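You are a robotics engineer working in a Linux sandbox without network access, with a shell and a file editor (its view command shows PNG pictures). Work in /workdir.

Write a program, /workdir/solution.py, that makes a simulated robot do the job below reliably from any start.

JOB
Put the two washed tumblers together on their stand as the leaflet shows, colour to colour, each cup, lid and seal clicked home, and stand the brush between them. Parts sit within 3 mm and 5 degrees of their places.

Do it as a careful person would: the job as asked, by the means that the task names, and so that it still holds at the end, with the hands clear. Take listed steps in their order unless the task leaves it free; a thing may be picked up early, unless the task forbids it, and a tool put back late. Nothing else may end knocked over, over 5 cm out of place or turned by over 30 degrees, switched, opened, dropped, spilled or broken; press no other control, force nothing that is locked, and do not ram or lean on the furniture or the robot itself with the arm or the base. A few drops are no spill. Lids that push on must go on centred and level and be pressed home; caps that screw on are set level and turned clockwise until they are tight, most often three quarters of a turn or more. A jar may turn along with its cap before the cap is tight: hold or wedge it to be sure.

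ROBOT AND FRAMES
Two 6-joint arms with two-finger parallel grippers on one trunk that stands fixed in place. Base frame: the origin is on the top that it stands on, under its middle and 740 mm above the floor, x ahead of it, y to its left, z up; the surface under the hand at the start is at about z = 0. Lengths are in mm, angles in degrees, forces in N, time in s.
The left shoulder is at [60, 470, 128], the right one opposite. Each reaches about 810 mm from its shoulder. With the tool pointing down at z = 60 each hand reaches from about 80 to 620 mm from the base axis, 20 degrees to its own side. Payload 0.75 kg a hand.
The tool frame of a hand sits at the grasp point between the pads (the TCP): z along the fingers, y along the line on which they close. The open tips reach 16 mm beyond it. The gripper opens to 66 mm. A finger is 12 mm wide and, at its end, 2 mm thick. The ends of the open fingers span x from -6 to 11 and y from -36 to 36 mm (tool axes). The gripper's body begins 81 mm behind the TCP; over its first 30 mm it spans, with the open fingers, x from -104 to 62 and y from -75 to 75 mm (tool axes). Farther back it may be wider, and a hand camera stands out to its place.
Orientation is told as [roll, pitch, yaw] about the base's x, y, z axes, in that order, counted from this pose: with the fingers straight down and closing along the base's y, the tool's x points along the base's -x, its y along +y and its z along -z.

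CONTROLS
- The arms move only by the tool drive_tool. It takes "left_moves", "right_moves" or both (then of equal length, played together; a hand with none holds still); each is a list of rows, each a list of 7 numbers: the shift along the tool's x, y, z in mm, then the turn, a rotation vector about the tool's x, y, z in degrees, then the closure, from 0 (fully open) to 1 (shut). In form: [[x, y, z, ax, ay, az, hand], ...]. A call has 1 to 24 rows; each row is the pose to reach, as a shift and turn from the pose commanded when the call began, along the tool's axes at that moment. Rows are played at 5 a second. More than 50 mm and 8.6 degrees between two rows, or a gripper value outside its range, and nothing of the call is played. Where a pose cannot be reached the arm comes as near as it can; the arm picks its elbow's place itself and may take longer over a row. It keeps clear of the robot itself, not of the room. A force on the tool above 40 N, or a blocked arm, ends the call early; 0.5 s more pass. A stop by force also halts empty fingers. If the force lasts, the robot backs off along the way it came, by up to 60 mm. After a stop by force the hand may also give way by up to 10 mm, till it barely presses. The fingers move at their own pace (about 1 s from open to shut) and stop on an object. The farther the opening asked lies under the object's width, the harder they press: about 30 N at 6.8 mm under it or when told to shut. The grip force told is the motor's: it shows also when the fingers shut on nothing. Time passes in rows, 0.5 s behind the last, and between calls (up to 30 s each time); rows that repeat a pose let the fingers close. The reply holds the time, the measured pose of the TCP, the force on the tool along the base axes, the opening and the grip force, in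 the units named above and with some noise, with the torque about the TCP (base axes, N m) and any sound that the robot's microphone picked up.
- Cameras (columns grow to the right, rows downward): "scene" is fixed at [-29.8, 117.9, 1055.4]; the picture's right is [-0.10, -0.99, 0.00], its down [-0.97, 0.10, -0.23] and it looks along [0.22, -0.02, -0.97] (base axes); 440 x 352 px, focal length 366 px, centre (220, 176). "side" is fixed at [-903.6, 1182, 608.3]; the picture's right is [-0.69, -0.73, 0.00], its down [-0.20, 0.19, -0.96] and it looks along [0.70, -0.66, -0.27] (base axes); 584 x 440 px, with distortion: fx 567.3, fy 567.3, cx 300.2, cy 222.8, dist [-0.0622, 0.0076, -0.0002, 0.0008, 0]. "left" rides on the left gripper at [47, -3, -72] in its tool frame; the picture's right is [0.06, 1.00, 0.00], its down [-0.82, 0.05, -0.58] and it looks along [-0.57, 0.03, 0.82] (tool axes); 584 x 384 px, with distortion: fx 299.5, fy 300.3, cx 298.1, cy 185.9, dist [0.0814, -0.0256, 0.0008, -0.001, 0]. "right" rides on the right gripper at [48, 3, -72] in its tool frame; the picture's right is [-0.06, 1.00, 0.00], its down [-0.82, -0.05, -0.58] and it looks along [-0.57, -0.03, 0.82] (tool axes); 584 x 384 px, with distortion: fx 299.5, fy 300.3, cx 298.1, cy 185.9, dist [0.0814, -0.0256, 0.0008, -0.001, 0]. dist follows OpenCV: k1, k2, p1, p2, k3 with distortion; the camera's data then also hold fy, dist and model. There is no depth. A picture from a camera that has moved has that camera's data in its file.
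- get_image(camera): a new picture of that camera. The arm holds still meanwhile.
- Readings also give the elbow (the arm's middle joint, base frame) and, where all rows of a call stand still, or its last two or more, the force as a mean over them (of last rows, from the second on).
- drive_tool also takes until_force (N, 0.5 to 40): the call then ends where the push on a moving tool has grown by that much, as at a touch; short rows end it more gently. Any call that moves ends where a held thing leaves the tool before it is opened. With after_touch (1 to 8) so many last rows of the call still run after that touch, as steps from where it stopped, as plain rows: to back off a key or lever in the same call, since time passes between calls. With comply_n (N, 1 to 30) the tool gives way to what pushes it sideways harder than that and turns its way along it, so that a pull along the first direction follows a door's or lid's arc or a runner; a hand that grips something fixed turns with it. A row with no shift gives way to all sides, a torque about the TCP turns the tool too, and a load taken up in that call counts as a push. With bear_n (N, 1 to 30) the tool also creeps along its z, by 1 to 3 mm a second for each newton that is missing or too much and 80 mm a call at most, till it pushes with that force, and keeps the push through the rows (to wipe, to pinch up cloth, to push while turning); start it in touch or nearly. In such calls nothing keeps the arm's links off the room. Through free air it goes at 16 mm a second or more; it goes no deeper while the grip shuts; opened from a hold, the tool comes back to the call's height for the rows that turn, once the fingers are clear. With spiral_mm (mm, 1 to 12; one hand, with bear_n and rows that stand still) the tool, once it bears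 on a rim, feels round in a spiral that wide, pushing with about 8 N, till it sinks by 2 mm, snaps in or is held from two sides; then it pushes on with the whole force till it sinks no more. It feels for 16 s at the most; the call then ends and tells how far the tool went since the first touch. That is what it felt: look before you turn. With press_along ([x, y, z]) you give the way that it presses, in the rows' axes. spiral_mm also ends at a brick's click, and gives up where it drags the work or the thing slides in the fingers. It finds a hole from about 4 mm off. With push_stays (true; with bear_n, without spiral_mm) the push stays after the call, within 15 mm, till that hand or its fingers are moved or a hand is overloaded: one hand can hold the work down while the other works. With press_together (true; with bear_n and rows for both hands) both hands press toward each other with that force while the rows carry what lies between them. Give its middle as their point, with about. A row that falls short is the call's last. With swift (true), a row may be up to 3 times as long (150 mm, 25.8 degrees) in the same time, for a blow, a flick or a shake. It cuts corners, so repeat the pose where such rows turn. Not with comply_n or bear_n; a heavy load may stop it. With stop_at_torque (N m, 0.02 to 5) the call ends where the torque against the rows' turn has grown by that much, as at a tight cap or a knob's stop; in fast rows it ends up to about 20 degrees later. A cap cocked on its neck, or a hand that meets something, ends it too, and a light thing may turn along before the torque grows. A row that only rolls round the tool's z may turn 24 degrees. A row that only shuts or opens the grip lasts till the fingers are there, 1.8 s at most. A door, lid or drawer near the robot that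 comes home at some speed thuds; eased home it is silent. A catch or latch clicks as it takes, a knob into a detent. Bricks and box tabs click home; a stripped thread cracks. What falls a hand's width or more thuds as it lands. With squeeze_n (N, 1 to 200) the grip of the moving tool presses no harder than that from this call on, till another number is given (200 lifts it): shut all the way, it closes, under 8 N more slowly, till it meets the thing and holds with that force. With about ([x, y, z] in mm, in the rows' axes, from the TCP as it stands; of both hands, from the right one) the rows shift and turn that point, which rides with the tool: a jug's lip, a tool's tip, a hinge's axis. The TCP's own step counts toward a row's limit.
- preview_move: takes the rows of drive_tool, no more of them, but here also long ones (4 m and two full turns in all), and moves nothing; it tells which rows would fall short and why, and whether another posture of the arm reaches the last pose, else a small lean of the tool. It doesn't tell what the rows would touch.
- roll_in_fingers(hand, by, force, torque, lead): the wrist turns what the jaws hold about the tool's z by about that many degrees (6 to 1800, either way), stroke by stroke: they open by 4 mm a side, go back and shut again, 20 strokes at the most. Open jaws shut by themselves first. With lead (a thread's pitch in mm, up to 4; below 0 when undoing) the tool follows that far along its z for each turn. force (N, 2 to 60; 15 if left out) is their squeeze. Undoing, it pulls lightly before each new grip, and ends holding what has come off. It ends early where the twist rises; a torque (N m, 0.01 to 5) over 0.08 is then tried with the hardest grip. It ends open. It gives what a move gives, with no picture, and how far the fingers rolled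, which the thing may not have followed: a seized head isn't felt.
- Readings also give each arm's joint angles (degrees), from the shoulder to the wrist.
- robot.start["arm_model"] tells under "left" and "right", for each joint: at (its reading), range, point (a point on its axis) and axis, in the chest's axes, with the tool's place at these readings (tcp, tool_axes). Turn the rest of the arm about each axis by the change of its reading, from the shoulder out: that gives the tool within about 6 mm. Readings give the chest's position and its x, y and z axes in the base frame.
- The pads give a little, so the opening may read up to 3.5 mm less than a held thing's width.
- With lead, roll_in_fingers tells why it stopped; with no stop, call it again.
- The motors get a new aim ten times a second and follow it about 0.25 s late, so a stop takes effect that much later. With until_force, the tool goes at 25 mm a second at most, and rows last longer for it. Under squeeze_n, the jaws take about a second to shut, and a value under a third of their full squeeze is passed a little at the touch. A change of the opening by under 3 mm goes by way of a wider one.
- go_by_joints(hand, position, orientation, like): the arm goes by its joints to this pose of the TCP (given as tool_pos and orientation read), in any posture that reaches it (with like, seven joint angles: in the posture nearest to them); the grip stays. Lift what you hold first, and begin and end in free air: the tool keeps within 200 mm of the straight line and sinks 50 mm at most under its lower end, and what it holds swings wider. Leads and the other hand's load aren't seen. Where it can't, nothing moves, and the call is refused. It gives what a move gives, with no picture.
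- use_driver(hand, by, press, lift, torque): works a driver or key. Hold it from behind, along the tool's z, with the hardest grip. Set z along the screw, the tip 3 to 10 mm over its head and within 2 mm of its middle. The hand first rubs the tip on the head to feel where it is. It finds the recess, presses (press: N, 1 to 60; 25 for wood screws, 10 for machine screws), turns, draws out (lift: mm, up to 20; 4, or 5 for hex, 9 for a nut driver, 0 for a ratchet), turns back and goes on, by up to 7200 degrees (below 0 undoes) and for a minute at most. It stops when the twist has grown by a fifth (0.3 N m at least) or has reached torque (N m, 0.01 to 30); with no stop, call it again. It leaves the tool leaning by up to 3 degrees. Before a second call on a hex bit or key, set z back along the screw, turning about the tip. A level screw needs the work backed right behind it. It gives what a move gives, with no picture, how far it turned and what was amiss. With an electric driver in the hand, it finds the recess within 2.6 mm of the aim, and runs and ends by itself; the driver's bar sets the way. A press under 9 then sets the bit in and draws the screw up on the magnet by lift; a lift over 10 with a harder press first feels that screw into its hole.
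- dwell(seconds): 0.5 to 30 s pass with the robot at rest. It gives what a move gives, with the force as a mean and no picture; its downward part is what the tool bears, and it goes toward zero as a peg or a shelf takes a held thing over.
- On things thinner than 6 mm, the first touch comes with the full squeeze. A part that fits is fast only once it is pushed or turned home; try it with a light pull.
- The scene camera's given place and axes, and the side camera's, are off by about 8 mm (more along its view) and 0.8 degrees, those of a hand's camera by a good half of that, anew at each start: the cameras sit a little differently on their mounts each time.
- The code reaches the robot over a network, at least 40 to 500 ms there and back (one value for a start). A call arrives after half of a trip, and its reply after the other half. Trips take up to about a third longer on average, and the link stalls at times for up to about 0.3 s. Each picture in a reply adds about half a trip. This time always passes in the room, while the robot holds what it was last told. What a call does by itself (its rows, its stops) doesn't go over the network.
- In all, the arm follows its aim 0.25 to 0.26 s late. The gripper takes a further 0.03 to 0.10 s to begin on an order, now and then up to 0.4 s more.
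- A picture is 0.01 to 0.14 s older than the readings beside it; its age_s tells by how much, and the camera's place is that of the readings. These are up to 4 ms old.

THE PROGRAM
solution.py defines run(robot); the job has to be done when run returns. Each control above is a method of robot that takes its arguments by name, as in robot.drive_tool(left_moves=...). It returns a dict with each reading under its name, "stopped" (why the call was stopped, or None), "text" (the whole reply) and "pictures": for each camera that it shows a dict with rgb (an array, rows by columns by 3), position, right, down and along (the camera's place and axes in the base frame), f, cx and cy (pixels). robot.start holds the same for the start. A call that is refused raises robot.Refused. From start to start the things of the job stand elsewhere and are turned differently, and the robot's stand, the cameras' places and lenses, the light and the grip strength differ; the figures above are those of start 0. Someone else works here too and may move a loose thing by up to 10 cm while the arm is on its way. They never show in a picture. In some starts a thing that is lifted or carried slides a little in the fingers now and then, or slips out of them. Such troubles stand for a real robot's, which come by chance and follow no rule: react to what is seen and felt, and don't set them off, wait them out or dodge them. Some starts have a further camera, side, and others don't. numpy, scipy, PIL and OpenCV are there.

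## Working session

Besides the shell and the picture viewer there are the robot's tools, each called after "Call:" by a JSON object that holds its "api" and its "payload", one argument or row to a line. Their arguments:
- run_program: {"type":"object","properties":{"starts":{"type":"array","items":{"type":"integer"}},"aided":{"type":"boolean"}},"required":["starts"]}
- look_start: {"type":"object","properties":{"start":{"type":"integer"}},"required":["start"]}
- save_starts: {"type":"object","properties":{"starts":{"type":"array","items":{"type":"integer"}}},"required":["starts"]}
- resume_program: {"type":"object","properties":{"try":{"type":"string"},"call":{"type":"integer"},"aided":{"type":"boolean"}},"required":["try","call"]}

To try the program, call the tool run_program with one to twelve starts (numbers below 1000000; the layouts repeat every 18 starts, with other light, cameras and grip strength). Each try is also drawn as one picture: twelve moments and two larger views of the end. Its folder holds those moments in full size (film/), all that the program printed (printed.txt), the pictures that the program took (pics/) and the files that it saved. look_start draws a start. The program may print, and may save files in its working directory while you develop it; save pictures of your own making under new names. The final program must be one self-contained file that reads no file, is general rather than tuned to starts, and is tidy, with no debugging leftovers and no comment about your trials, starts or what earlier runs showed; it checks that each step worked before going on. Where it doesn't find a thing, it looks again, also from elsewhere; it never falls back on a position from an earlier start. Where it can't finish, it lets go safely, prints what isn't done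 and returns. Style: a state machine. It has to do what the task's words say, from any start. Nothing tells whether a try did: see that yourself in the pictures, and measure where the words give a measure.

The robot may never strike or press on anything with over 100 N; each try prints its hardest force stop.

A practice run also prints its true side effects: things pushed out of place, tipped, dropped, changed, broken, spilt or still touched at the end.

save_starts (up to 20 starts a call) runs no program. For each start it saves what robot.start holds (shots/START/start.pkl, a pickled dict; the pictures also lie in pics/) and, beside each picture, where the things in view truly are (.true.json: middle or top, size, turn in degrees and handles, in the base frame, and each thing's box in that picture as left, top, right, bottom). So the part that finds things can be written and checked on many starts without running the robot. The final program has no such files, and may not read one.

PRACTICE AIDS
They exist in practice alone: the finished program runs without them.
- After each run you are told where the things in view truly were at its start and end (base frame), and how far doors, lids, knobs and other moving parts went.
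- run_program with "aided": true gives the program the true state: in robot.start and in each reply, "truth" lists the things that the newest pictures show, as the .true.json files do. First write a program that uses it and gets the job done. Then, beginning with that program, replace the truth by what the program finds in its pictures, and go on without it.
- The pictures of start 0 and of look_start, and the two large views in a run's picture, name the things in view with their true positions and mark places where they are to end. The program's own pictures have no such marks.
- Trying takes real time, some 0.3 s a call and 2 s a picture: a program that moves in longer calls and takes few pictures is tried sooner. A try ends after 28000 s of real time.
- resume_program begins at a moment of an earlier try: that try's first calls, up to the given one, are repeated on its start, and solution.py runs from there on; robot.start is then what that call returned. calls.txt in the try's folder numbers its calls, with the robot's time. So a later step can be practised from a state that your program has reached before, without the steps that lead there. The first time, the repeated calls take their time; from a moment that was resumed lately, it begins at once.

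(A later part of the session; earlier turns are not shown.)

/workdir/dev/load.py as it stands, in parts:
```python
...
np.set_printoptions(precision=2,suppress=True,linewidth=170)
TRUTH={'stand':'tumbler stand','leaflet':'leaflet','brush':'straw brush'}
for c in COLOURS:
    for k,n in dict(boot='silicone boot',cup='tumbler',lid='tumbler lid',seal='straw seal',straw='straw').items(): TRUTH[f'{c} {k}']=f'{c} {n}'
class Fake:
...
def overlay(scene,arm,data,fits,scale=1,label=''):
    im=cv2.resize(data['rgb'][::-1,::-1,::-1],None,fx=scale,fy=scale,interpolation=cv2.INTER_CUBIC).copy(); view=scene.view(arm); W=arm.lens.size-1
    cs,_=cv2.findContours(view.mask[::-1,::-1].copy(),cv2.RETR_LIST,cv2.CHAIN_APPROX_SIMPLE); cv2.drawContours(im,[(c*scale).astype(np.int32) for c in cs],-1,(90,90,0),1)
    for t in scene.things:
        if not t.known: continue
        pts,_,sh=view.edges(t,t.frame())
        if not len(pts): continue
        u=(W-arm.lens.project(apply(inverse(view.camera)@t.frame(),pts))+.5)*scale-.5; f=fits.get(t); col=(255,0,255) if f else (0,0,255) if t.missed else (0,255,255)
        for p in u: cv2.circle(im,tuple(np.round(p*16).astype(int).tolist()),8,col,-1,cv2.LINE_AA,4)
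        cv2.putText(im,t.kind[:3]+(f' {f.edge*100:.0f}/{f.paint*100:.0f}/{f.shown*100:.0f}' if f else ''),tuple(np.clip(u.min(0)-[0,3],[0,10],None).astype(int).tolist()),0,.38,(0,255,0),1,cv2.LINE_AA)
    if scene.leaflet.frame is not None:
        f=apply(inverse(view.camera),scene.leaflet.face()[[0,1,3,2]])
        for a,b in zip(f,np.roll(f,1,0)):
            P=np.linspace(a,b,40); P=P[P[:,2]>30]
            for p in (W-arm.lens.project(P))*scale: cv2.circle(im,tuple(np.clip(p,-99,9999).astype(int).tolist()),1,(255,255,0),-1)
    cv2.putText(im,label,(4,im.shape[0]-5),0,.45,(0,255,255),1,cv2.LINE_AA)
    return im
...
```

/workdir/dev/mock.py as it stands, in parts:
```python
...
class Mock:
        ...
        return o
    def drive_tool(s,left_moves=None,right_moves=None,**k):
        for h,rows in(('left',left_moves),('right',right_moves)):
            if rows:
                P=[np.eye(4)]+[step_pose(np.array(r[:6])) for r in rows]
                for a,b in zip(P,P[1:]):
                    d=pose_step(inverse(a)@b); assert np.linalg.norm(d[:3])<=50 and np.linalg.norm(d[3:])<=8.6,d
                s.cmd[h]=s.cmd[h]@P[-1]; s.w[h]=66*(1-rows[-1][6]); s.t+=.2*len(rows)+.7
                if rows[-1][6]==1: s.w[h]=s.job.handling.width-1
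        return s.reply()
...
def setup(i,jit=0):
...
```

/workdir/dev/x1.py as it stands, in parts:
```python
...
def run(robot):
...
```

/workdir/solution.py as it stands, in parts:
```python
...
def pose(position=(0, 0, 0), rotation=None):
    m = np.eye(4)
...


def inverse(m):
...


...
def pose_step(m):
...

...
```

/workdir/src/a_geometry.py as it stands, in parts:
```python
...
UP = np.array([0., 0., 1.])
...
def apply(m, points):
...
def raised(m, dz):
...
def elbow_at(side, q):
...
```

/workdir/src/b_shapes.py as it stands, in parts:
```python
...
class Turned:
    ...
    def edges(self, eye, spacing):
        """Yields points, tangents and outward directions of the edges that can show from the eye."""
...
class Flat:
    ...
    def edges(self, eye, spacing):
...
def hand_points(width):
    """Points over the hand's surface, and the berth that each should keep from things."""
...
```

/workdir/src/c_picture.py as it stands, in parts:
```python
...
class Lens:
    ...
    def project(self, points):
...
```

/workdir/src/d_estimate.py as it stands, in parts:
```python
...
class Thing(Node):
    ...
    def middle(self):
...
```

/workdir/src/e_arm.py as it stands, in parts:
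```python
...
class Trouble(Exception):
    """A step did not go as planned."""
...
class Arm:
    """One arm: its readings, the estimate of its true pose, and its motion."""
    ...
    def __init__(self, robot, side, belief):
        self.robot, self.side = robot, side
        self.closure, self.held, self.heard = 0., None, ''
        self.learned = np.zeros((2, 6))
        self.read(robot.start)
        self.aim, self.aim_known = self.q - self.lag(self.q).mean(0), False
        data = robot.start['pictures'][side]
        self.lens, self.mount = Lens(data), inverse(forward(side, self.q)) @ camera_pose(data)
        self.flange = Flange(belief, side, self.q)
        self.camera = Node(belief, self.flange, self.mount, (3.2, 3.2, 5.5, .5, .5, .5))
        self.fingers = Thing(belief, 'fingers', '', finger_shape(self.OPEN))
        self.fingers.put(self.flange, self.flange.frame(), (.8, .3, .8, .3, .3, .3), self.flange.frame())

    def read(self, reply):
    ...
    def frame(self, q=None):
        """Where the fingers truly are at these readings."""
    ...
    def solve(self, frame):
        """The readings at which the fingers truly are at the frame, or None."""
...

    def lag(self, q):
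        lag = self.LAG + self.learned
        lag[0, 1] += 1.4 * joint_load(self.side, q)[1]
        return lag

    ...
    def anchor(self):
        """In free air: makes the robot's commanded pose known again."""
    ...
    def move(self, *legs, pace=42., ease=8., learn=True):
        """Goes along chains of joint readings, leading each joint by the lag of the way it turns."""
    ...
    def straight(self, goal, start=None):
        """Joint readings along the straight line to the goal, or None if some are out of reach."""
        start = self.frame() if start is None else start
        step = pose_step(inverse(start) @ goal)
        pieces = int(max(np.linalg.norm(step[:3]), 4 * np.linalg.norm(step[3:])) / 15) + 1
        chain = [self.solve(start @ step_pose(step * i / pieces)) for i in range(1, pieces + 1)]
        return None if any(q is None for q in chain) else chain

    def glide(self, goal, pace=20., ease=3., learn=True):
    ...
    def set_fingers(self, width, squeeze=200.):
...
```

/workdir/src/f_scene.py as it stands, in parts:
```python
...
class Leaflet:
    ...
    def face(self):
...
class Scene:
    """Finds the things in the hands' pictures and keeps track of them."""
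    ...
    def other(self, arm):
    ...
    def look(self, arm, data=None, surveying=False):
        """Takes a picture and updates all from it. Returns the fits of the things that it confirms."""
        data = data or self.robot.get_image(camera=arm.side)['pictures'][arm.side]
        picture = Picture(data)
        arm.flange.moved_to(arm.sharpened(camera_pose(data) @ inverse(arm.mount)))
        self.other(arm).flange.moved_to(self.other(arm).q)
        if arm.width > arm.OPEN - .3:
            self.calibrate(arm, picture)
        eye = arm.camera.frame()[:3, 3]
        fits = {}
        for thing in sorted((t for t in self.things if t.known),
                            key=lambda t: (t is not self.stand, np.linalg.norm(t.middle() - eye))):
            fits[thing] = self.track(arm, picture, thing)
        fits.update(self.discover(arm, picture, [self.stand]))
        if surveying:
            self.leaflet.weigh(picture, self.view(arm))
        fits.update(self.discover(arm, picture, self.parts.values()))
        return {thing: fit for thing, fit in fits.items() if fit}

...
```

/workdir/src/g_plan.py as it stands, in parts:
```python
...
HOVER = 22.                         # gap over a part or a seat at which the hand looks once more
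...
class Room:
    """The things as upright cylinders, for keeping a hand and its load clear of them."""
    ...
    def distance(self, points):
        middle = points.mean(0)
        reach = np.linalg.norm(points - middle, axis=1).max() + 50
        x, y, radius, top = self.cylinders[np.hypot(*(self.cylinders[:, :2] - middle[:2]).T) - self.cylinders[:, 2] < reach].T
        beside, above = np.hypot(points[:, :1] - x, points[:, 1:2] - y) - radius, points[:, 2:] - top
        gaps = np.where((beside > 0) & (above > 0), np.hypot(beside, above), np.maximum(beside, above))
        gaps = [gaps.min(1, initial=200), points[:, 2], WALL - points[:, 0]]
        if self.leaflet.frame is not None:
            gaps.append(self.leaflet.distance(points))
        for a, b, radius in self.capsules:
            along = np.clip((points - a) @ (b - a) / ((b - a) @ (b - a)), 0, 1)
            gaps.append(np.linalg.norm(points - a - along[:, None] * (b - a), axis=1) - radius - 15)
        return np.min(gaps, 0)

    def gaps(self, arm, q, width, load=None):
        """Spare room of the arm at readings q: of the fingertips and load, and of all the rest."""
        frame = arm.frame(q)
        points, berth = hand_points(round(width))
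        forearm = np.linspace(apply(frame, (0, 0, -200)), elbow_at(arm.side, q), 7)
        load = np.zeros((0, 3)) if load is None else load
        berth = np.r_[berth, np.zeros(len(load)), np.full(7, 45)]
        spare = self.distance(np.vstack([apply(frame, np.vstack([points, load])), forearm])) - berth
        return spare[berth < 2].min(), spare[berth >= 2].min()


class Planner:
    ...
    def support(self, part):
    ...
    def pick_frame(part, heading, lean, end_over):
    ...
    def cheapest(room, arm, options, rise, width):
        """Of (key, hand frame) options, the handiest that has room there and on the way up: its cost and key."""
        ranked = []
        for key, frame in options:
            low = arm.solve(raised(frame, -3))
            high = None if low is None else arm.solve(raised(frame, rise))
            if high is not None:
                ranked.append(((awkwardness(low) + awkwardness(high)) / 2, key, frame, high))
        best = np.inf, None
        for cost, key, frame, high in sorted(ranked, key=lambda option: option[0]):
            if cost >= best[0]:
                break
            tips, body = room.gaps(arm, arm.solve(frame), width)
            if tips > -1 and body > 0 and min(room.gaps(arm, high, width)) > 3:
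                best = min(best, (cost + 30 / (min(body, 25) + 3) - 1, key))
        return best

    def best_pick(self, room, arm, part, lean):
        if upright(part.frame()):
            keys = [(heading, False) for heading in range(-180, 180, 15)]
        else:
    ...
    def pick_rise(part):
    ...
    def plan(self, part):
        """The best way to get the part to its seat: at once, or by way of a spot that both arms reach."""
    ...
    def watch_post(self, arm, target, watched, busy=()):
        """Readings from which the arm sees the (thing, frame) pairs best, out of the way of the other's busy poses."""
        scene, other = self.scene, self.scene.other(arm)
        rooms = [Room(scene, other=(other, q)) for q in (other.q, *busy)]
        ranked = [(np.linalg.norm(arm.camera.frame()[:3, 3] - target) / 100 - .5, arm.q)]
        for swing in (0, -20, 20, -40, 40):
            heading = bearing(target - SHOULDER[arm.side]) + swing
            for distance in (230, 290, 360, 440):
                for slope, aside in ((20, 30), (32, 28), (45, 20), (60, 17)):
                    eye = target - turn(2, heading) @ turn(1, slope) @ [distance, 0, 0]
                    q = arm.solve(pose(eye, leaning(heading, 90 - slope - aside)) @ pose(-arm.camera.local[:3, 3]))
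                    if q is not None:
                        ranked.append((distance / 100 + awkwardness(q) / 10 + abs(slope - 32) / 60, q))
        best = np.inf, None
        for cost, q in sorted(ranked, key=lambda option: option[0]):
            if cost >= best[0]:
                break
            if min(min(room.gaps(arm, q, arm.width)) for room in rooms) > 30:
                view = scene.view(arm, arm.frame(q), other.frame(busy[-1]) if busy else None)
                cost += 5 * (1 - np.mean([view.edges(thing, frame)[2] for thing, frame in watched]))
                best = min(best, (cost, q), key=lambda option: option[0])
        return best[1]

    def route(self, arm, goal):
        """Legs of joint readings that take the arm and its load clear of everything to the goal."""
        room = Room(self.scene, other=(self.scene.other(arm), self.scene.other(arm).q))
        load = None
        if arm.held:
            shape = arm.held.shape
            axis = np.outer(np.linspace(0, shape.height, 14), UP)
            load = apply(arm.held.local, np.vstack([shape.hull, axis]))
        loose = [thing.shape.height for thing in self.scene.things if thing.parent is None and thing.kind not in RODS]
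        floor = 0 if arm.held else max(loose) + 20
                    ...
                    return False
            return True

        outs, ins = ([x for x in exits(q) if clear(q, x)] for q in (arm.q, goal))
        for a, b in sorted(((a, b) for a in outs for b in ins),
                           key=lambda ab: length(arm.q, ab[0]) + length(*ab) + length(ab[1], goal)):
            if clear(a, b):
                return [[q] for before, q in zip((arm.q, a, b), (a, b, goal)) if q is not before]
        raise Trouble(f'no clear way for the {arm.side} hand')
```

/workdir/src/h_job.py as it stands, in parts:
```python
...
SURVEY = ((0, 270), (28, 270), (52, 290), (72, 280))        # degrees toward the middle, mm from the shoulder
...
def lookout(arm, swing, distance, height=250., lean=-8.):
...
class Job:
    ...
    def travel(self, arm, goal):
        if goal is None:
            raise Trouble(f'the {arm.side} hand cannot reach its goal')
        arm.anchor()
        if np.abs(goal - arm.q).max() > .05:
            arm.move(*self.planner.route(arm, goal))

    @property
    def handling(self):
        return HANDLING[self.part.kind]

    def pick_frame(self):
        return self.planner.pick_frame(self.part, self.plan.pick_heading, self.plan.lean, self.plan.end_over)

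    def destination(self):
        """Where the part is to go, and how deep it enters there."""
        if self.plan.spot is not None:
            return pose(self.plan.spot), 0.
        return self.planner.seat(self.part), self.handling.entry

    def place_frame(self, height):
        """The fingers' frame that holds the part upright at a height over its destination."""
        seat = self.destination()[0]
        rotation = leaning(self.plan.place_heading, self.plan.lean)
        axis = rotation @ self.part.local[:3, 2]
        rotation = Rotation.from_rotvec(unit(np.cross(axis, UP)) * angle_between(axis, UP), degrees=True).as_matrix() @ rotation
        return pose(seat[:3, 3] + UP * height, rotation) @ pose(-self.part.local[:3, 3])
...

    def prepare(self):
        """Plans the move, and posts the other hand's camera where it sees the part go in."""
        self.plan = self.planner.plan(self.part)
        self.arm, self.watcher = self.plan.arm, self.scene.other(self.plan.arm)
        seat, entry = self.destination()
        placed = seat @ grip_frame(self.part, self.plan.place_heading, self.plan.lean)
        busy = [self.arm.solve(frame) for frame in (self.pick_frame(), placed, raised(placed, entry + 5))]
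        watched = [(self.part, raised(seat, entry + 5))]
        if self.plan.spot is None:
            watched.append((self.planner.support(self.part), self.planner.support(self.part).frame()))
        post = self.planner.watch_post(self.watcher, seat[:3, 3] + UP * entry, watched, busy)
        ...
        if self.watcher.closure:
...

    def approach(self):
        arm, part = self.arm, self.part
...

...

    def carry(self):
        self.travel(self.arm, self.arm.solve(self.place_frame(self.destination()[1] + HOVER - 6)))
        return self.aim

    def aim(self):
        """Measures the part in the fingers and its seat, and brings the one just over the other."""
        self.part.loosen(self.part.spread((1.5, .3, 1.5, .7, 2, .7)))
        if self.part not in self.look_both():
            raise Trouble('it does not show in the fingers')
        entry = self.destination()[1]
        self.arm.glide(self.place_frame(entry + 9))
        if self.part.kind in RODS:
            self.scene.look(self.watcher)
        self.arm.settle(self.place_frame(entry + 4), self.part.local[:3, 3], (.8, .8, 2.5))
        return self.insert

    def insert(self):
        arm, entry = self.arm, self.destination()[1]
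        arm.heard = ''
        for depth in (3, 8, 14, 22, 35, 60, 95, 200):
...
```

View /workdir/start0/pics/000_side.png

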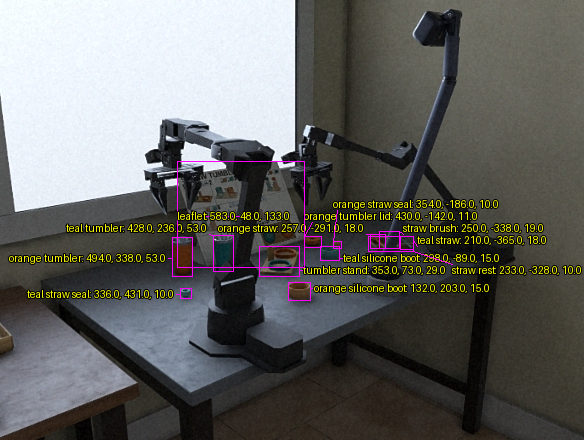

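```bash
cd /workdir; cat > dev/dbg_route.py <<'E'
exec(open('/workdir/dev/mock.py').read().split("if __name__")[0])
Arm.lag=lambda s,q:np.zeros((2,6)); Arm.GIVE=Arm.GIVE*0
for i in map(int,sys.argv[1:]):
    m,job=setup(i); old=job.planner.route; n=[0]
    def route(arm,goal):
        try: return old(arm,goal)
        except Trouble:
            sc=job.scene; room=Room(sc,other=(sc.other(arm),sc.other(arm).q)); r2=Room(sc)
            n[0]+=1
            if n[0]<3: print(i,job.part and job.part.name,arm.side,'held',bool(arm.held),'from',arm.frame()[:3,3].round(),arm.q.round(),np.round(room.gaps(arm,arm.q,arm.width)),np.round(r2.gaps(arm,arm.q,arm.width)),'to',arm.frame(goal)[:3,3].round(),goal.round(),np.round(room.gaps(arm,goal,arm.width)),np.round(r2.gaps(arm,goal,arm.width)),'other',sc.other(arm).frame()[:3,3].round())
            raise
    job.planner.route=route; job.run()
E
OMP_NUM_THREADS=1 python3 dev/dbg_route.py 0 4 5 2>&1 | grep -v "no clear" | cut -c1-330 & OMP_NUM_THREADS=1 python3 dev/dbg_route.py 8 10 12 15 2>&1 | grep -v "no clear" | cut -c1-330; wait
```

```text
0 teal boot left held False from [330. 470. 250.] [ -0. -12.  99.   0. 101.   0.] [188. 155.] [188. 155.] to [299. -90.  69.] [67. 53. 37. -1. 81.  7.] [22. 10.] [22. 44.] other [ 197. -160.  218.]
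0 teal boot left held False from [330. 470. 250.] [ -0. -12.  99.   0. 101.   0.] [188. 155.] [188. 155.] to [299. -90.  69.] [67. 53. 37. -1. 81.  7.] [22. 10.] [22. 44.] other [ 197. -160.  218.]
Not done: teal boot, orange boot, teal cup, orange cup, teal lid, orange lid, teal seal, orange seal, teal straw, orange straw, brush
4 teal lid right held False from [ 310. -281.   95.] [ 20. -16. 144.  55.  35. -88.] [61. 70.] [61. 70.] to [215. 150.  62.] [76. 51. 42. -0. 66.  1.] [22. 31.] [22. 43.] other [343. 101. 272.]
4 teal lid right held False from [ 310. -281.   95.] [ 20. -16. 144.  55.  35. -88.] [61. 70.] [61. 70.] to [215. 150.  62.] [76. 51. 42. -0. 66.  1.] [22. 31.] [22. 43.] other [343. 101. 272.]
Not done: teal lid, orange lid, teal seal, orange seal, teal straw, orange straw, brush
5 teal lid right held True from [392. 100.  62.] [60. 50. 47.  0. 55. -0.] [44.  5.] [44. 57.] to [ 294. -125.  163.] [ 55.  -4. 112.   4.  44.  -7.] [26. 44.] [26. 44.] other [291. 133. 218.]
5 teal seal right held False from [ 410. -122.  172.] [45. 20. 74.  0. 76. -0.] [22. 44.] [22. 44.] to [303. 138.  59.] [ 67.  49.  50.   5.  54. -10.] [23. 10.] [23. 43.] other [293.  58. 343.]
Not done: teal seal, orange seal, teal straw, orange straw, brush
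8 orange boot right held False from [ 434. -140.   78.] [ 41.  32.  73.  -0.  76. -19.] [22. 39.] [22. 39.] to [ 62. 127.  70.] [ 84.  49.  44.  19.  78. -69.] [22. 13.] [22. 13.] other [316.  10. 138.]
8 orange boot right held False from [ 434. -140.   78.] [ 41.  32.  73.  -0.  76. -19.] [22. 39.] [22. 39.] to [ 62. 127.  70.] [ 84.  49.  44.  19.  78. -69.] [22. 13.] [22. 13.] other [316.  10. 138.]
Not done: orange boot, teal cup, orange cup, teal lid, orange lid, teal seal, orange seal, teal straw, orange straw, brush
10 teal lid right held False from [ 369. -251.  156.] [ 21.  -1. 111.  32.  64. -84.] [91. 72.] [91. 72.] to [144. 158.  62.] [83. 50. 45. -3. 65.  9.] [22. 25.] [22. 25.] other [332.   8. 235.]
10 teal lid right held False from [ 369. -251.  156.] [ 21.  -1. 111.  32.  64. -84.] [91. 72.] [91. 72.] to [144. 158.  62.] [83. 50. 45. -3. 65.  9.] [22. 25.] [22. 25.] other [332.   8. 235.]
Not done: teal lid, orange lid, teal seal, orange seal, teal straw, orange straw, brush
12 teal lid right held False from [ 367. -268.  116.] [  13.    2.  120.   47.   60. -105.] [76. 64.] [76. 64.] to [217.  97.  61.] [74. 46. 51.  0. 73. -1.] [22. 20.] [22. 44.] other [329. 127. 272.]
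12 teal lid right held False from [ 367. -268.  116.] [  13.    2.  120.   47.   60. -105.] [76. 64.] [76. 64.] to [217.  97.  61.] [74. 46. 51.  0. 73. -1.] [22. 20.] [22. 44.] other [329. 127. 272.]
Not done: teal lid, orange lid, teal seal, orange seal, teal straw, orange straw, brush
15 teal lid right held False from [ 378. -261.  156.] [ 19.  -1. 111.  32.  64. -84.] [45. 62.] [45. 62.] to [253. 161.  62.] [73. 50. 47.  1. 55. -3.] [22. 39.] [22. 41.] other [393.  25. 272.]
15 teal lid right held False from [ 378. -261.  156.] [ 19.  -1. 111.  32.  64. -84.] [45. 62.] [45. 62.] to [253. 161.  62.] [73. 50. 47.  1. 55. -3.] [22. 39.] [22. 41.] other [393.  25. 272.]
Not done: teal lid, orange lid, teal seal, orange seal, teal straw, orange straw, brush
```

```bash
cd /workdir; python3 - <<'E'
import re
p='src/h_job.py'; s=open(p).read()
s=s.replace('''        arm.anchor()
        if np.abs(goal - arm.q).max() > .05:
            arm.move(*self.planner.route(arm, goal))
''','''        if np.abs(goal - arm.q).max() > .05:
            arm.anchor()
            legs = self.planner.route(arm, goal)
            if legs is None:
                self.park(self.scene.other(arm))
                legs = self.planner.route(arm, goal)
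            if legs is None:
                raise Trouble(f'no clear way for the {arm.side} hand')
            arm.move(*legs)

    def park(self, arm):
        arm.anchor()
        legs = self.planner.route(arm, lookout(arm, *SURVEY[0]))
        if legs:
            arm.move(*legs)

    def make_room(self, *frames):
        """Parks the watching hand if it is near where the working hand is going."""
        room = Room(self.scene, self.scene.things, (self.watcher, self.watcher.q))
        if any(q is not None and room.from_arm(self.arm.points(q)).min() < 30 for q in map(self.arm.solve, frames)):
            self.park(self.watcher)
''')
a=s.index('    def prepare(self):'); b=s.index('    def approach(self):')
s=s[:a]+'''    def prepare(self):
        self.plan = self.planner.plan(self.part)
        self.arm, self.watcher = self.plan.arm, self.scene.other(self.plan.arm)
        self.make_room(self.pick_frame(), raised(self.pick_frame(), self.planner.pick_rise(self.part)))
        return self.approach

'''+s[b:]
a=s.index('    def carry(self):'); b=s.index('    def aim(self):')
s=s[:a]+'''    def carry(self):
        """Brings the part over its seat, and posts the other hand's camera where it sees the part go in."""
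        seat, entry = self.destination()
        frames = [self.place_frame(height) for height in (entry + HOVER - 6, 0, entry + 5)]
        self.make_room(*frames)
        self.travel(self.arm, self.arm.solve(frames[0]))
        watched = [(self.part, raised(seat, entry + 5))]
        if self.plan.spot is None:
            watched.append((self.planner.support(self.part), self.planner.support(self.part).frame()))
        busy = [q for q in map(self.arm.solve, frames) if q is not None]
        legs = self.planner.watch_post(self.watcher, seat[:3, 3] + UP * entry, watched, busy)
        if legs:
            self.watcher.anchor()
            self.watcher.move(*legs)
        if self.watcher.closure:
            self.watcher.set_fingers(Arm.OPEN)
        return self.aim

'''+s[b:]
open(p,'w').write(s)

p='src/g_plan.py'; s=open(p).read()
s=s.replace('''        raise Trouble(f'no clear way for the {arm.side} hand')
''','''        return None
''')
s=s.replace('''"""Legs of joint readings that take the arm and its load clear of everything to the goal."""''','''"""Legs of joint readings that take the arm and its load clear of everything to the goal, or None."""''')
s=s.replace('''        for a, b, radius in self.capsules:
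            along = np.clip((points - a) @ (b - a) / ((b - a) @ (b - a)), 0, 1)
            gaps.append(np.linalg.norm(points - a - along[:, None] * (b - a), axis=1) - radius - 15)
        return np.min(gaps, 0)
''','''        return np.min(gaps + [self.from_arm(points)], 0)

    def from_arm(self, points):
        gaps = np.full(len(points), 200.)
        for a, b, radius in self.capsules:
            along = np.clip((points - a) @ (b - a) / ((b - a) @ (b - a)), 0, 1)
            gaps = np.minimum(gaps, np.linalg.norm(points - a - along[:, None] * (b - a), axis=1) - radius - 15)
        return gaps
''')
a=s.index('        frame = arm.frame(q)\n        points, berth'); b=s.index('        return spare[berth < 2]')
s=s[:a]+'''        points, berth = arm.body(q, width, load)
        spare = self.distance(points) - berth
'''+s[b:]
s=s.replace('''"""Readings from which the arm sees the (thing, frame) pairs best, out of the way of the other's busy poses."""''','''"""The route to where the arm best sees the (thing, frame) pairs, clear of the other's busy poses."""''')
s=s.replace('''        best = np.inf, None
        for cost, q in sorted(ranked, key=lambda option: option[0]):
            if cost >= best[0]:
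                break
            if min(min(room.gaps(arm, q, arm.width)) for room in rooms) > 30:
                view = scene.view(arm, arm.frame(q), other.frame(busy[-1]) if busy else None)
                cost += 5 * (1 - np.mean([view.edges(thing, frame)[2] for thing, frame in watched]))
                best = min(best, (cost, q), key=lambda option: option[0])
        return best[1]
''','''        best = np.inf, None
        for cost, q in sorted(ranked, key=lambda option: option[0]):
            if cost >= best[0]:
                break
            if min(min(room.gaps(arm, q, arm.width)) for room in rooms) > 30:
                view = scene.view(arm, arm.frame(q), other.frame(busy[-1]) if busy else None)
                cost += 5 * (1 - np.mean([view.edges(thing, frame)[2] for thing, frame in watched]))
                legs = None if cost >= best[0] else [] if q is arm.q else self.route(arm, q)
                if legs is not None:
                    best = cost, legs
        return best[1]
''')
open(p,'w').write(s)

p='src/e_arm.py'; s=open(p).read()
s=s.replace('''    def lag(self, q):''','''    def body(self, q, width=OPEN, load=None):
        """Points on the hand, its load and the forearm at readings q, and the berth that each should keep."""
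        frame, (points, berth) = self.frame(q), hand_points(round(width))
        load = np.zeros((0, 3)) if load is None else load
        forearm = np.linspace(apply(frame, (0, 0, -200)), elbow_at(self.side, q), 7)
        return (np.vstack([apply(frame, np.vstack([points, load])), forearm]),
                np.r_[berth, np.zeros(len(load)), np.full(len(forearm), 45)])

    def lag(self, q):''')
open(p,'w').write(s)
p='src/h_job.py'; s=open(p).read()
s=s.replace('''        if any(q is not None and room.from_arm(self.arm.points(q)).min() < 30 for q in map(self.arm.solve, frames)):
            self.park(self.watcher)
''','''        bodies = [self.arm.body(q) for q in map(self.arm.solve, frames) if q is not None]
        if any((room.from_arm(points) - berth).min() < 28 for points, berth in bodies):
            self.park(self.watcher)
''')
open(p,'w').write(s)
E
(OMP_NUM_THREADS=1 python3 dev/mock.py 0 1 2 3 4 5 6 7 8 > /tmp/a.txt 2>&1 & OMP_NUM_THREADS=1 python3 dev/mock.py 9 10 11 12 13 14 15 16 17 >/tmp/b.txt 2>&1; wait); cat /tmp/a.txt /tmp/b.txt | grep -v "^All parts"
```

```text
brush: no clear way for the right hand
0 tbo:L10(5) obo:L0(3) tcu:L10(2) ocu:L10(3) tli:L0(3) oli:R20(5) tse:L0(2) ose:R20(5) tst:R70(9) ost:R55(7) br:R55(8) | sim 407s calls 238 pics 68 cpu 18
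brush: no clear way for the right hand
1 tbo:L0(3) obo:R10(4) tcu:L0(2) ocu:L10(2) tli:L0(2) oli:R10(3) tse:L0(2) ose:R10(3) tst:R70(8) ost:R80(8) br:R55(6) | sim 404s calls 236 pics 68 cpu 20
2 tbo:R0(3) obo:R10(5) tcu:L20(4) ocu:R28(7) tli:L10(4) oli:R0(2) tse:L10(4) ose:R0(3) tst:R80(8) ost:R80(8) br:R70(8) | sim 415s calls 240 pics 68 cpu 19
3 tbo:R10(6) obo:R0(3) tcu:L20(4) ocu:L42(14) tli:L20(5) oli:R10(2) tse:L20(5) ose:R0(2) tst:R80(8) ost:R80(8) br:R70(7) | sim 411s calls 240 pics 68 cpu 20
brush: no clear way for the right hand
brush: the right hand cannot reach its goal
brush: the right hand cannot reach its goal
brush: the right hand cannot reach its goal
brush: the right hand cannot reach its goal
brush: the right hand cannot reach its goal
brush: the right hand cannot reach its goal
4 tbo:R0(3) obo:R0(3) tcu:R10(3) ocu:L42(16) tli:R20(5) oli:R10(3) tse:L20(7) ose:R0(3) tst:R70(9) ost:R70(9) br:R-55(17) | sim 371s calls 223 pics 75 cpu 16
5 tbo:R0(2) obo:L0(9)> obo:R0(4) tcu:R10(3) ocu:L42(12) tli:R28(7) oli:R10(3) tse:R28(7) ose:R0(2) tst:R70(8) ost:R80(9) br:R55(7) | sim 439s calls 252 pics 73 cpu 20
brush: no clear way for the right hand
6 tbo:R0(3) obo:L0(3) tcu:L20(6) ocu:L0(3) tli:L28(8) oli:R0(3) tse:L28(10) ose:R0(3) tst:R70(9) ost:R70(10) br:R55(6) | sim 424s calls 242 pics 68 cpu 19
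/workdir/src/e_arm.py:82: UserWarning: Gimbal lock detected. Setting third angle to zero since it is not possible to uniquely determine all angles.
  reply = self.robot.drive_tool(**{self.side + '_moves': rows}, **options)
7 tbo:R-10(4) obo:L35(15) tcu:R10(3) ocu:L35(12) tli:R10(3) oli:R10(4) tse:L20(5) ose:R-10(7) tst:R70(8) ost:R-90(10) br:R55(6) | sim 434s calls 242 pics 68 cpu 17
8 tbo:R0(3) obo:R20(9) tcu:R28(6) ocu:L35(10) tli:R28(8) oli:R10(3) tse:L0(8)> tse:R10(3) ose:R0(4) tst:R70(8) ost:R80(9) br:R55(6) | sim 441s calls 253 pics 73 cpu 18
brush: no clear way for the right hand
9 tbo:R0(3) obo:R0(2) tcu:L10(4) ocu:L35(11) tli:L10(4) oli:R0(4) tse:L10(4) ose:R0(3) tst:R80(8) ost:R80(8) br:R55(7) | sim 408s calls 238 pics 68 cpu 19
/workdir/src/e_arm.py:82: UserWarning: Gimbal lock detected. Setting third angle to zero since it is not possible to uniquely determine all angles.
  reply = self.robot.drive_tool(**{self.side + '_moves': rows}, **options)
10 tbo:R-10(3) obo:R0(3) tcu:R20(4) ocu:L28(6) tli:R20(5) oli:R10(3) tse:L35(10) ose:R0(3) tst:R70(8) ost:R90(9) br:R55(6) | sim 408s calls 240 pics 68 cpu 20
11 tbo:R0(3) obo:R10(4) tcu:R35(8) ocu:L20(4) tli:R20(4) oli:R20(5) tse:L35(10) ose:R20(6) tst:R70(8) ost:R70(9) br:R55(5) | sim 412s calls 241 pics 68 cpu 19
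12 tbo:R0(2) obo:L20(9) tcu:L20(4) ocu:L20(5) tli:R10(3) oli:R10(4) tse:L20(5) ose:R0(3) tst:R70(9) ost:R80(9) br:R80(12) | sim 408s calls 240 pics 68 cpu 20
13 tbo:R0(3) obo:R20(7) tcu:L10(3) ocu:L35(11) tli:L10(3) oli:R0(3) tse:L10(4) ose:R0(3) tst:R70(8) ost:R70(9) br:R55(6) | sim 409s calls 239 pics 68 cpu 19
14 tbo:R0(4) obo:L0(3) tcu:L35(8) ocu:L10(3) tli:R28(9) oli:R20(5) tse:L35(10) ose:R20(5) tst:R70(8) ost:R70(8) br:R55(5) | sim 411s calls 240 pics 68 cpu 18
15 tbo:R0(3) obo:R0(3) tcu:R35(8) ocu:L28(6) tli:R28(7) oli:R10(3) tse:L0(7)> tse:R0(2) ose:R0(3) tst:R55(9) ost:R-90(10) br:R-90(15) | sim 459s calls 258 pics 73 cpu 17
16 tbo:L10(5) obo:L-10(4) tcu:L10(3) ocu:L0(2) tli:L10(4) oli:R10(3) tse:L10(5) ose:R0(4) tst:R70(9) ost:R55(8) br:R55(6) | sim 409s calls 239 pics 68 cpu 19
17 tbo:R10(3) obo:R-20(9) tcu:L10(3) ocu:L20(4) tli:L10(3) oli:R10(4) tse:L10(3) ose:R20(6) tst:R70(8) ost:R80(8) br:R55(7) | sim 389s calls 236 pics 68 cpu 17
```

```bash
cd /workdir; cat > dev/instr.py <<'E'


# ======== dev instrumentation ========
import pickle,time,io,os,zlib
np.set_printoptions(precision=2,suppress=True,linewidth=200)
TRUTH={'stand':'tumbler stand','leaflet':'leaflet','brush':'straw brush'}
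for _c in COLOURS:
    for _k,_n in dict(boot='silicone boot',cup='tumbler',lid='tumbler lid',seal='straw seal',straw='straw').items(): TRUTH[f'{_c} {_k}']=f'{_c} {_n}'
_NS=globals()
class _P(pickle.Pickler):
    def persistent_id(s,o):
        if isinstance(o,type) and _NS.get(o.__name__) is o and o.__module__==_NS['__name__']: return ('cls',o.__name__)
        if isinstance(o,_Spy): return ('robot',)
class _Spy:
    def __init__(s,robot): s._r=robot; s.start=robot.start; s.Refused=robot.Refused; s.n=0; s.clock=0; s.truth={}; s.log=[]; s.note(robot.start)
    def note(s,r):
        s.clock=r.get('clock',s.clock)
        if 'truth' in r:
            t=r['truth']; s.truth={x['name']:x for x in (t['things'] if isinstance(t,dict) else t)}
    def __getattr__(s,k):
        f=getattr(s._r,k)
        def g(**kw):
            s.n+=1; r=f(**kw); s.note(r); s.log.append((s.n,k,kw,{a:b for a,b in r.items() if a!='pictures'}))
            if k!='get_image':
                ex=[l for l in r['text'].split('\n') if not l.startswith(('left_','right_','chest','clock'))]
                side='left' if 'left_moves' in kw or kw.get('hand')=='left' else 'right'
                if VERB or r['stopped'] or any(w in r['text'].lower() for w in('click','sound','heard','thud','reach')):
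                    print(f'      #{s.n} t{s.clock:.1f} {k} {side} z{r[side+"_tool_pos"][2]:.1f} F{r[side+"_contact_force"]} w{r[side+"_grip_width"]} g{r[side+"_gripper_force"]} stop={r["stopped"]} | {" / ".join(ex)[:260]}')
            return r
        return g
VERB=False
def _snap(job,name,extra=None):
    b=io.BytesIO(); _P(b).dump((job,extra)); open(name,'wb').write(zlib.compress(b.getvalue(),1))
def overlay(scene,arm,data,fits,scale=1,label=''):
    im=cv2.resize(data['rgb'][::-1,::-1,::-1],None,fx=scale,fy=scale,interpolation=cv2.INTER_CUBIC).copy(); view=scene.view(arm); W=arm.lens.size-1
    cs,_=cv2.findContours(view.mask[::-1,::-1].copy(),cv2.RETR_LIST,cv2.CHAIN_APPROX_SIMPLE); cv2.drawContours(im,[(c*scale).astype(np.int32) for c in cs],-1,(90,90,0),1)
    for t in scene.things:
        if not t.known: continue
        pts,_,sh=view.edges(t,t.frame())
        if not len(pts): continue
        u=(W-arm.lens.project(apply(inverse(view.camera)@t.frame(),pts))+.5)*scale-.5; f=fits.get(t); col=(255,0,255) if f else (0,0,255) if t.missed else (0,255,255)
        for p in u: cv2.circle(im,tuple(np.round(p*16).astype(int).tolist()),8,col,-1,cv2.LINE_AA,4)
        cv2.putText(im,t.kind[:3]+(f' {f.edge*100:.0f}/{f.paint*100:.0f}/{f.shown*100:.0f}' if f else ''),tuple(np.clip(u.min(0)-[0,3],[0,10],None).astype(int).tolist()),0,.38,(0,255,0),1,cv2.LINE_AA)
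    if scene.leaflet.frame is not None:
        f=apply(inverse(view.camera),scene.leaflet.face()[[0,1,3,2]])
        for a,b in zip(f,np.roll(f,1,0)):
            P=np.linspace(a,b,40); P=P[P[:,2]>30]
            for p in (W-arm.lens.project(P))*scale: cv2.circle(im,tuple(np.clip(p,-99,9999).astype(int).tolist()),1,(255,255,0),-1)
    cv2.putText(im,label,(4,im.shape[0]-5),0,.45,(0,255,255),1,cv2.LINE_AA)
    return im
def _short(t): return t.colour[:1]+t.kind[:3]
def run(robot):
    spy=_Spy(robot); job=Job(spy); st={'n':0,'state':''}; look=Scene.look; t00=time.process_time()
    def mylook(scene,arm,data=None,*a,**k):
        data=data or spy.get_image(camera=arm.side)['pictures'][arm.side]; st['n']+=1; n=st['n']
        _snap(job,f'look_{n:03d}.pkz',(arm.side,data,a,k,spy.truth)); t0=time.process_time()
        fits=look(scene,arm,data,*a,**k); dt=time.process_time()-t0
        cv2.imwrite(f'ov_{n:03d}.jpg',overlay(scene,arm,data,fits,1,f'{n} {arm.side} {st["state"]} {job.part.name if job.part else ""}'),[1,92])
        out=[]
        for t in scene.things:
            if t in fits or (t.known and t.missed):
                e=np.round(t.middle()-spy.truth[TRUTH[t.name]]['centre']).astype(int).tolist() if TRUTH[t.name] in spy.truth else ''
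                out.append(f'{_short(t)}:'+(f'{fits[t].score*100:.0f}' if t in fits else 'MISS')+str(e).replace(' ',''))
        print(f'    look {n} {arm.side} {dt:.1f}s',' '.join(out))
        return fits
    Scene.look=mylook
    def wrap(name):
        f=getattr(Job,name)
        def g(s):
            global VERB
            st['state']=name; VERB=name in LOUD
            print(f'  [{spy.n} t{spy.clock:.0f}] {name} {s.part.name if s.part else ""}'+(f' {s.arm.side} lean {s.plan.lean} cost {s.plan.cost:.0f} spot {s.plan.spot}' if name=='approach' else ''))
            if name in('release','insert') and s.arm.held: print('      part vs seat',pose_step(inverse(s.destination()[0])@pose(s.part.frame()[:3,3]))[:3],'axis',np.degrees(s.part.frame()[:2,2]))
            return f(s)
        g.__name__=name; setattr(Job,name,g)
    for name in STATES:
        if hasattr(Job,name): wrap(name)
    try: job.run()
    finally:
        pickle.dump(spy.log,open('log.pkl','wb')); _snap(job,'end.pkz'); print('cpu',round(time.process_time()-t00),'clock',spy.clock,'calls',spy.n,'looks',st['n'])
STATES='survey choose search prepare approach grasp carry aim insert release check recover finish press inspect regrip abandon right'.split()
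LOUD=('insert','grasp','release','press')
E
cat > dev/build.sh <<'E'
#!/bin/bash
# build.sh [dev]
cd /workdir; cat src/*.py > solution.py; if [ "$1" = dev ]; then cat dev/instr.py >> solution.py; fi; python3 -m py_compile solution.py && wc -l solution.py
E
chmod +x dev/build.sh; dev/build.sh dev
```

```text
1678 solution.py
```

Call:
{"api": "run_program", "payload": {
  "starts": [1,3],
  "aided": true
}}

```text
start 1: the program ran to its end; ended at 593 s after 370 calls; force stops 0; side effects: tu teal straw is still touched; picture: runs/010_start1/film.png
truly, at the start (base frame, mm): tumbler stand middle [316.0, 58.0, 29.0], turned -94.0 degrees; teal silicone boot middle [131.0, -65.0, 15.0], turned 16.0 degrees; teal straw middle [270.0, -390.0, 18.0], turned -72.0 degrees; orange silicone boot middle [434.0, -24.0, 15.0], turned -132.0 degrees; orange straw middle [242.0, -306.0, 18.0], turned -72.0 degrees; straw brush middle [274.0, -341.0, 19.0], turned -72.0 degrees; teal tumbler middle [438.0, 196.0, 53.0], turned -122.0 degrees; teal tumbler lid middle [176.0, 207.0, 11.0], turned -137.0 degrees; teal straw seal middle [358.0, 336.0, 10.0], turned 15.0 degrees; orange tumbler middle [459.0, 291.0, 53.0], turned -91.0 degrees; orange tumbler lid middle [408.0, -189.0, 11.0], turned 67.0 degrees; orange straw seal middle [346.0, -102.0, 10.0], turned -141.0 degrees; leaflet middle [613.0, 54.0, 133.0], turned -91.0 degrees; straw rest middle [256.0, -348.0, 10.0], turned -72.0 degrees
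truly, at the end (base frame, mm): tumbler stand middle [316.0, 57.0, 29.0], turned -94.0 degrees; teal silicone boot middle [314.0, 114.0, 27.0], turned 43.0 degrees; teal straw middle [310.0, 118.0, 247.0], turned -30.0 degrees; orange silicone boot middle [305.0, 1.0, 27.0], turned -131.0 degrees; orange straw middle [242.0, -306.0, 18.0], turned -72.0 degrees; straw brush middle [274.0, -341.0, 19.0], turned -72.0 degrees; teal tumbler middle [314.0, 114.0, 69.0], turned -126.0 degrees; teal tumbler lid middle [314.0, 114.0, 123.0], turned -125.0 degrees; teal straw seal middle [314.0, 114.0, 136.0], turned -15.0 degrees; orange tumbler middle [305.0, 1.0, 69.0], turned -118.0 degrees; orange tumbler lid middle [305.0, 1.0, 123.0], turned 96.0 degrees; orange straw seal middle [305.0, 1.0, 137.0], turned -122.0 degrees; leaflet middle [613.0, 54.0, 133.0], turned -91.0 degrees
op=None | right joints allow a turn about the tool's z of: [190.0, -160.0]
      #349 t567.8 drive_tool right z302.2 F[2.8, 5.1, 3.2] w6.7 g29.9 stop=None | right joints allow a turn about the tool's z of: [190.0, -160.0]
      #350 t569.2 drive_tool right z322.0 F[-2.2, -5.0, -2.0] w6.7 g30.0 stop=None | right joints allow a turn about the tool's z of: [180.0, -160.0]
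teal straw: it does not go in
  [350 t569] recover teal straw
  [350 t569] aim teal straw
    look 84 right 0.5s tstr:85[6,0,-1]
    look 85 left 0.5s sta:83[4,0,5] tboo:72[4,-1,0] oboo:51[4,0,0] tcup:96[4,0,-1] ocup:92[5,0,-1] tlid:96[5,0,1] olid:93[5,0,1] tsea:96[2,3,2] osea:74[5,0,0] tstr:83[6,-1,0]
    look 86 left 0.5s sta:84[4,0,5] tboo:71[4,-1,0] oboo:57[4,0,0] tcup:97[4,0,-1] ocup:90[5,0,-1] tlid:98[5,0,1] olid:96[5,0,1] tsea:100[2,3,2] osea:74[5,0,0] tstr:86[5,-1,0]
  [356 t576] insert teal straw
      part vs seat [ -1.14  -0.61 134.24] axis [0.16 0.13]
      #357 t577.3 drive_tool right z302.9 F[2.0, 5.0, 3.0] w6.7 g29.9 stop=None | right joints allow a turn about the tool's z of: [180.0, -160.0]
      #358 t578.5 drive_tool right z302.6 F[3.1, 3.3, 4.4] w6.7 g30.3 stop=None | right joints allow a turn about the tool's z of: [180.0, -160.0]
      #359 t580.0 drive_tool right z320.7 F[-1.6, -5.4, -1.8] w6.7 g30.1 stop=None | right joints allow a turn about the tool's z of: [180.0, -160.0]
teal straw: it does not go in
  [359 t580] recover teal straw
  [359 t580] aim teal straw
    look 87 right 0.4s tstr:100[6,1,0]
    look 88 left 0.5s sta:84[4,0,5] tboo:75[4,-1,0] oboo:51[4,0,0] tcup:94[4,0,-1] ocup:90[5,0,-1] tlid:94[5,0,1] olid:93[5,0,1] tsea:93[2,3,2] osea:74[5,0,0] tstr:83[5,0,1]
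    look 89 left 0.5s sta:85[4,0,5] tboo:71[4,-1,0] oboo:51[4,0,0] tcup:97[4,0,-1] ocup:92[5,0,-1] tlid:94[5,0,1] olid:93[5,0,1] tsea:89[2,3,2] osea:74[5,0,0] tstr:73[6,-1,0]
  [367 t589] insert teal straw
      part vs seat [ -1.06   0.89 132.56] axis [ 0.38 -0.2 ]
      #368 t590.6 drive_tool right z302.9 F[2.4, 5.2, 2.6] w6.7 g30.2 stop=None | right joints allow a turn about the tool's z of: [180.0, -160.0]
      #369 t591.9 drive_tool right z302.8 F[1.5, 3.9, 4.9] w6.7 g30.2 stop=None | right joints allow a turn about the tool's z of: [180.0, -160.0]
      #370 t593.3 drive_tool right z319.6 F[-1.8, -4.3, -1.9] w6.7 g29.8 stop=None | right joints allow a turn about the tool's z of: [180.0, -160.0]
teal straw: it does not go in
  [370 t593] recover teal straw
cpu 62 clock 593.3 calls 370 looks 89

start 3: the program ran to its end; ended at 242 s after 183 calls; force stops 0; side effects: tu orange cup is still touched; picture: runs/010_start3/film.png
truly, at the start (base frame, mm): tumbler stand middle [366.0, -106.0, 29.0], turned -91.0 degrees; teal silicone boot middle [474.0, -108.0, 15.0], turned -2.0 degrees; teal straw middle [360.0, -507.0, 18.0], turned -78.0 degrees; orange silicone boot middle [270.0, 22.0, 15.0], turned -95.0 degrees; orange straw middle [341.0, -421.0, 18.0], turned -78.0 degrees; straw brush middle [369.0, -459.0, 19.0], turned -78.0 degrees; teal tumbler middle [453.0, 48.0, 53.0], turned -78.0 degrees; teal tumbler lid middle [229.0, 192.0, 11.0], turned -86.0 degrees; teal straw seal middle [355.0, 295.0, 10.0], turned -100.0 degrees; orange tumbler middle [479.0, 160.0, 53.0], turned 64.0 degrees; orange tumbler lid middle [443.0, -304.0, 11.0], turned -102.0 degrees; orange straw seal middle [285.0, -305.0, 10.0], turned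 -99.0 degrees; leaflet middle [627.0, -140.0, 133.0], turned -89.0 degrees
truly, at the end (base frame, mm): tumbler stand middle [366.0, -105.0, 29.0], turned -91.0 degrees; teal silicone boot middle [360.0, -48.0, 27.0], turned 42.0 degrees; teal straw middle [360.0, -507.0, 18.0], turned -78.0 degrees; orange silicone boot middle [362.0, -163.0, 38.0], turned -123.0 degrees; orange straw middle [341.0, -421.0, 18.0], turned -78.0 degrees; straw brush middle [369.0, -459.0, 19.0], turned -78.0 degrees; teal tumbler middle [360.0, -48.0, 69.0], turned -93.0 degrees; teal tumbler lid middle [229.0, 192.0, 11.0], turned -86.0 degrees; teal straw seal middle [355.0, 295.0, 10.0], turned -100.0 degrees; orange tumbler middle [361.0, -162.0, 79.0], turned -9.0 degrees; orange tumbler lid middle [443.0, -304.0, 11.0], turned -102.0 degrees; orange straw seal middle [285.0, -305.0, 10.0], turned -99.0 degrees; straw rest middle [350.0, -464.0, 10.0], turned -78.0 degrees; leaflet middle [627.0, -140.0, 133.0], turned -89.0 degrees
57.1 g31.7 stop=None | left joints allow a turn about the tool's z of: [170.0, -170.0]
      #166 t228.2 drive_tool left z115.7 F[0.0, -1.5, 6.3] w57.1 g32.5 stop=None | left joints allow a turn about the tool's z of: [170.0, -170.0]
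      #167 t228.9 drive_tool left z115.6 F[2.3, -4.1, 10.8] w57.1 g32.2 stop=None | left joints allow a turn about the tool's z of: [170.0, -170.0]
      #168 t229.7 drive_tool left z115.5 F[2.1, -4.3, 15.3] w57.1 g32.7 stop=None | left joints allow a turn about the tool's z of: [170.0, -170.0]
      #169 t230.6 drive_tool left z115.5 F[0.9, -2.5, 15.6] w57.1 g32.5 stop=None | left joints allow a turn about the tool's z of: [170.0, -170.0]
      #170 t231.4 drive_tool left z112.2 F[2.5, -2.2, 18.6] w57.3 g32.7 stop=None | left joints allow a turn about the tool's z of: [170.0, -170.0]
orange cup: row 1 steps farther than a row can; nothing moved
  [171 t231] recover orange cup
  [171 t231] aim orange cup
    look 35 left 0.2s ocup:88[-1,-3,-1] osea:98[-2,-2,-1]
    look 36 right 0.3s sta:74[0,-3,5] tboo:77[0,-2,0] oboo:80[0,-3,0] ocup:84[-1,-4,-1] olid:96[-1,-4,0] tsea:70[2,-1,0]
orange cup: the left hand cannot reach its goal
  [173 t231] recover orange cup
  [173 t231] aim orange cup
    look 37 left 0.2s ocup:85[-1,-3,-1] osea:100[-2,-2,-1]
    look 38 right 0.3s sta:75[0,-3,5] tboo:74[0,-2,0] oboo:79[0,-3,0] ocup:91[-1,-4,-1] olid:98[-1,-4,0] tsea:68[2,-1,0]
orange cup: the left hand cannot reach its goal
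  [175 t231] recover orange cup
  [175 t231] aim orange cup
    look 39 left 0.2s ocup:79[-2,-3,-1] osea:100[-2,-2,-1]
    look 40 right 0.3s sta:76[0,-3,5] tboo:77[0,-2,0] oboo:79[0,-3,0] ocup:94[-1,-4,0] olid:96[-1,-4,0] tsea:68[2,-1,0]
  [179 t238] insert orange cup
      part vs seat [-0.36 -1.29 -0.46] axis [-0.93  0.96]
      #180 t238.6 drive_tool left z136.7 F[3.3, -7.8, -1.2] w56.9 g32.0 stop=None | left joints allow a turn about the tool's z of: [170.0, -170.0]
      #181 t239.6 drive_tool left z132.9 F[1.7, -3.0, -2.7] w56.9 g31.7 stop=None | left joints allow a turn about the tool's z of: [170.0, -170.0]
      #182 t240.7 drive_tool left z128.2 F[1.1, -4.0, -2.3] w56.9 g32.3 stop=None | left joints allow a turn about the tool's z of: [170.0, -170.0]
      #183 t241.6 drive_tool left z122.8 F[3.5, -6.9, 1.3] w56.9 g31.6 stop=None | left joints allow a turn about the tool's z of: [170.0, -170.0]
orange cup: the left hand cannot reach its goal
  [183 t242] recover orange cup
cpu 25 clock 241.6 calls 183 looks 40
```

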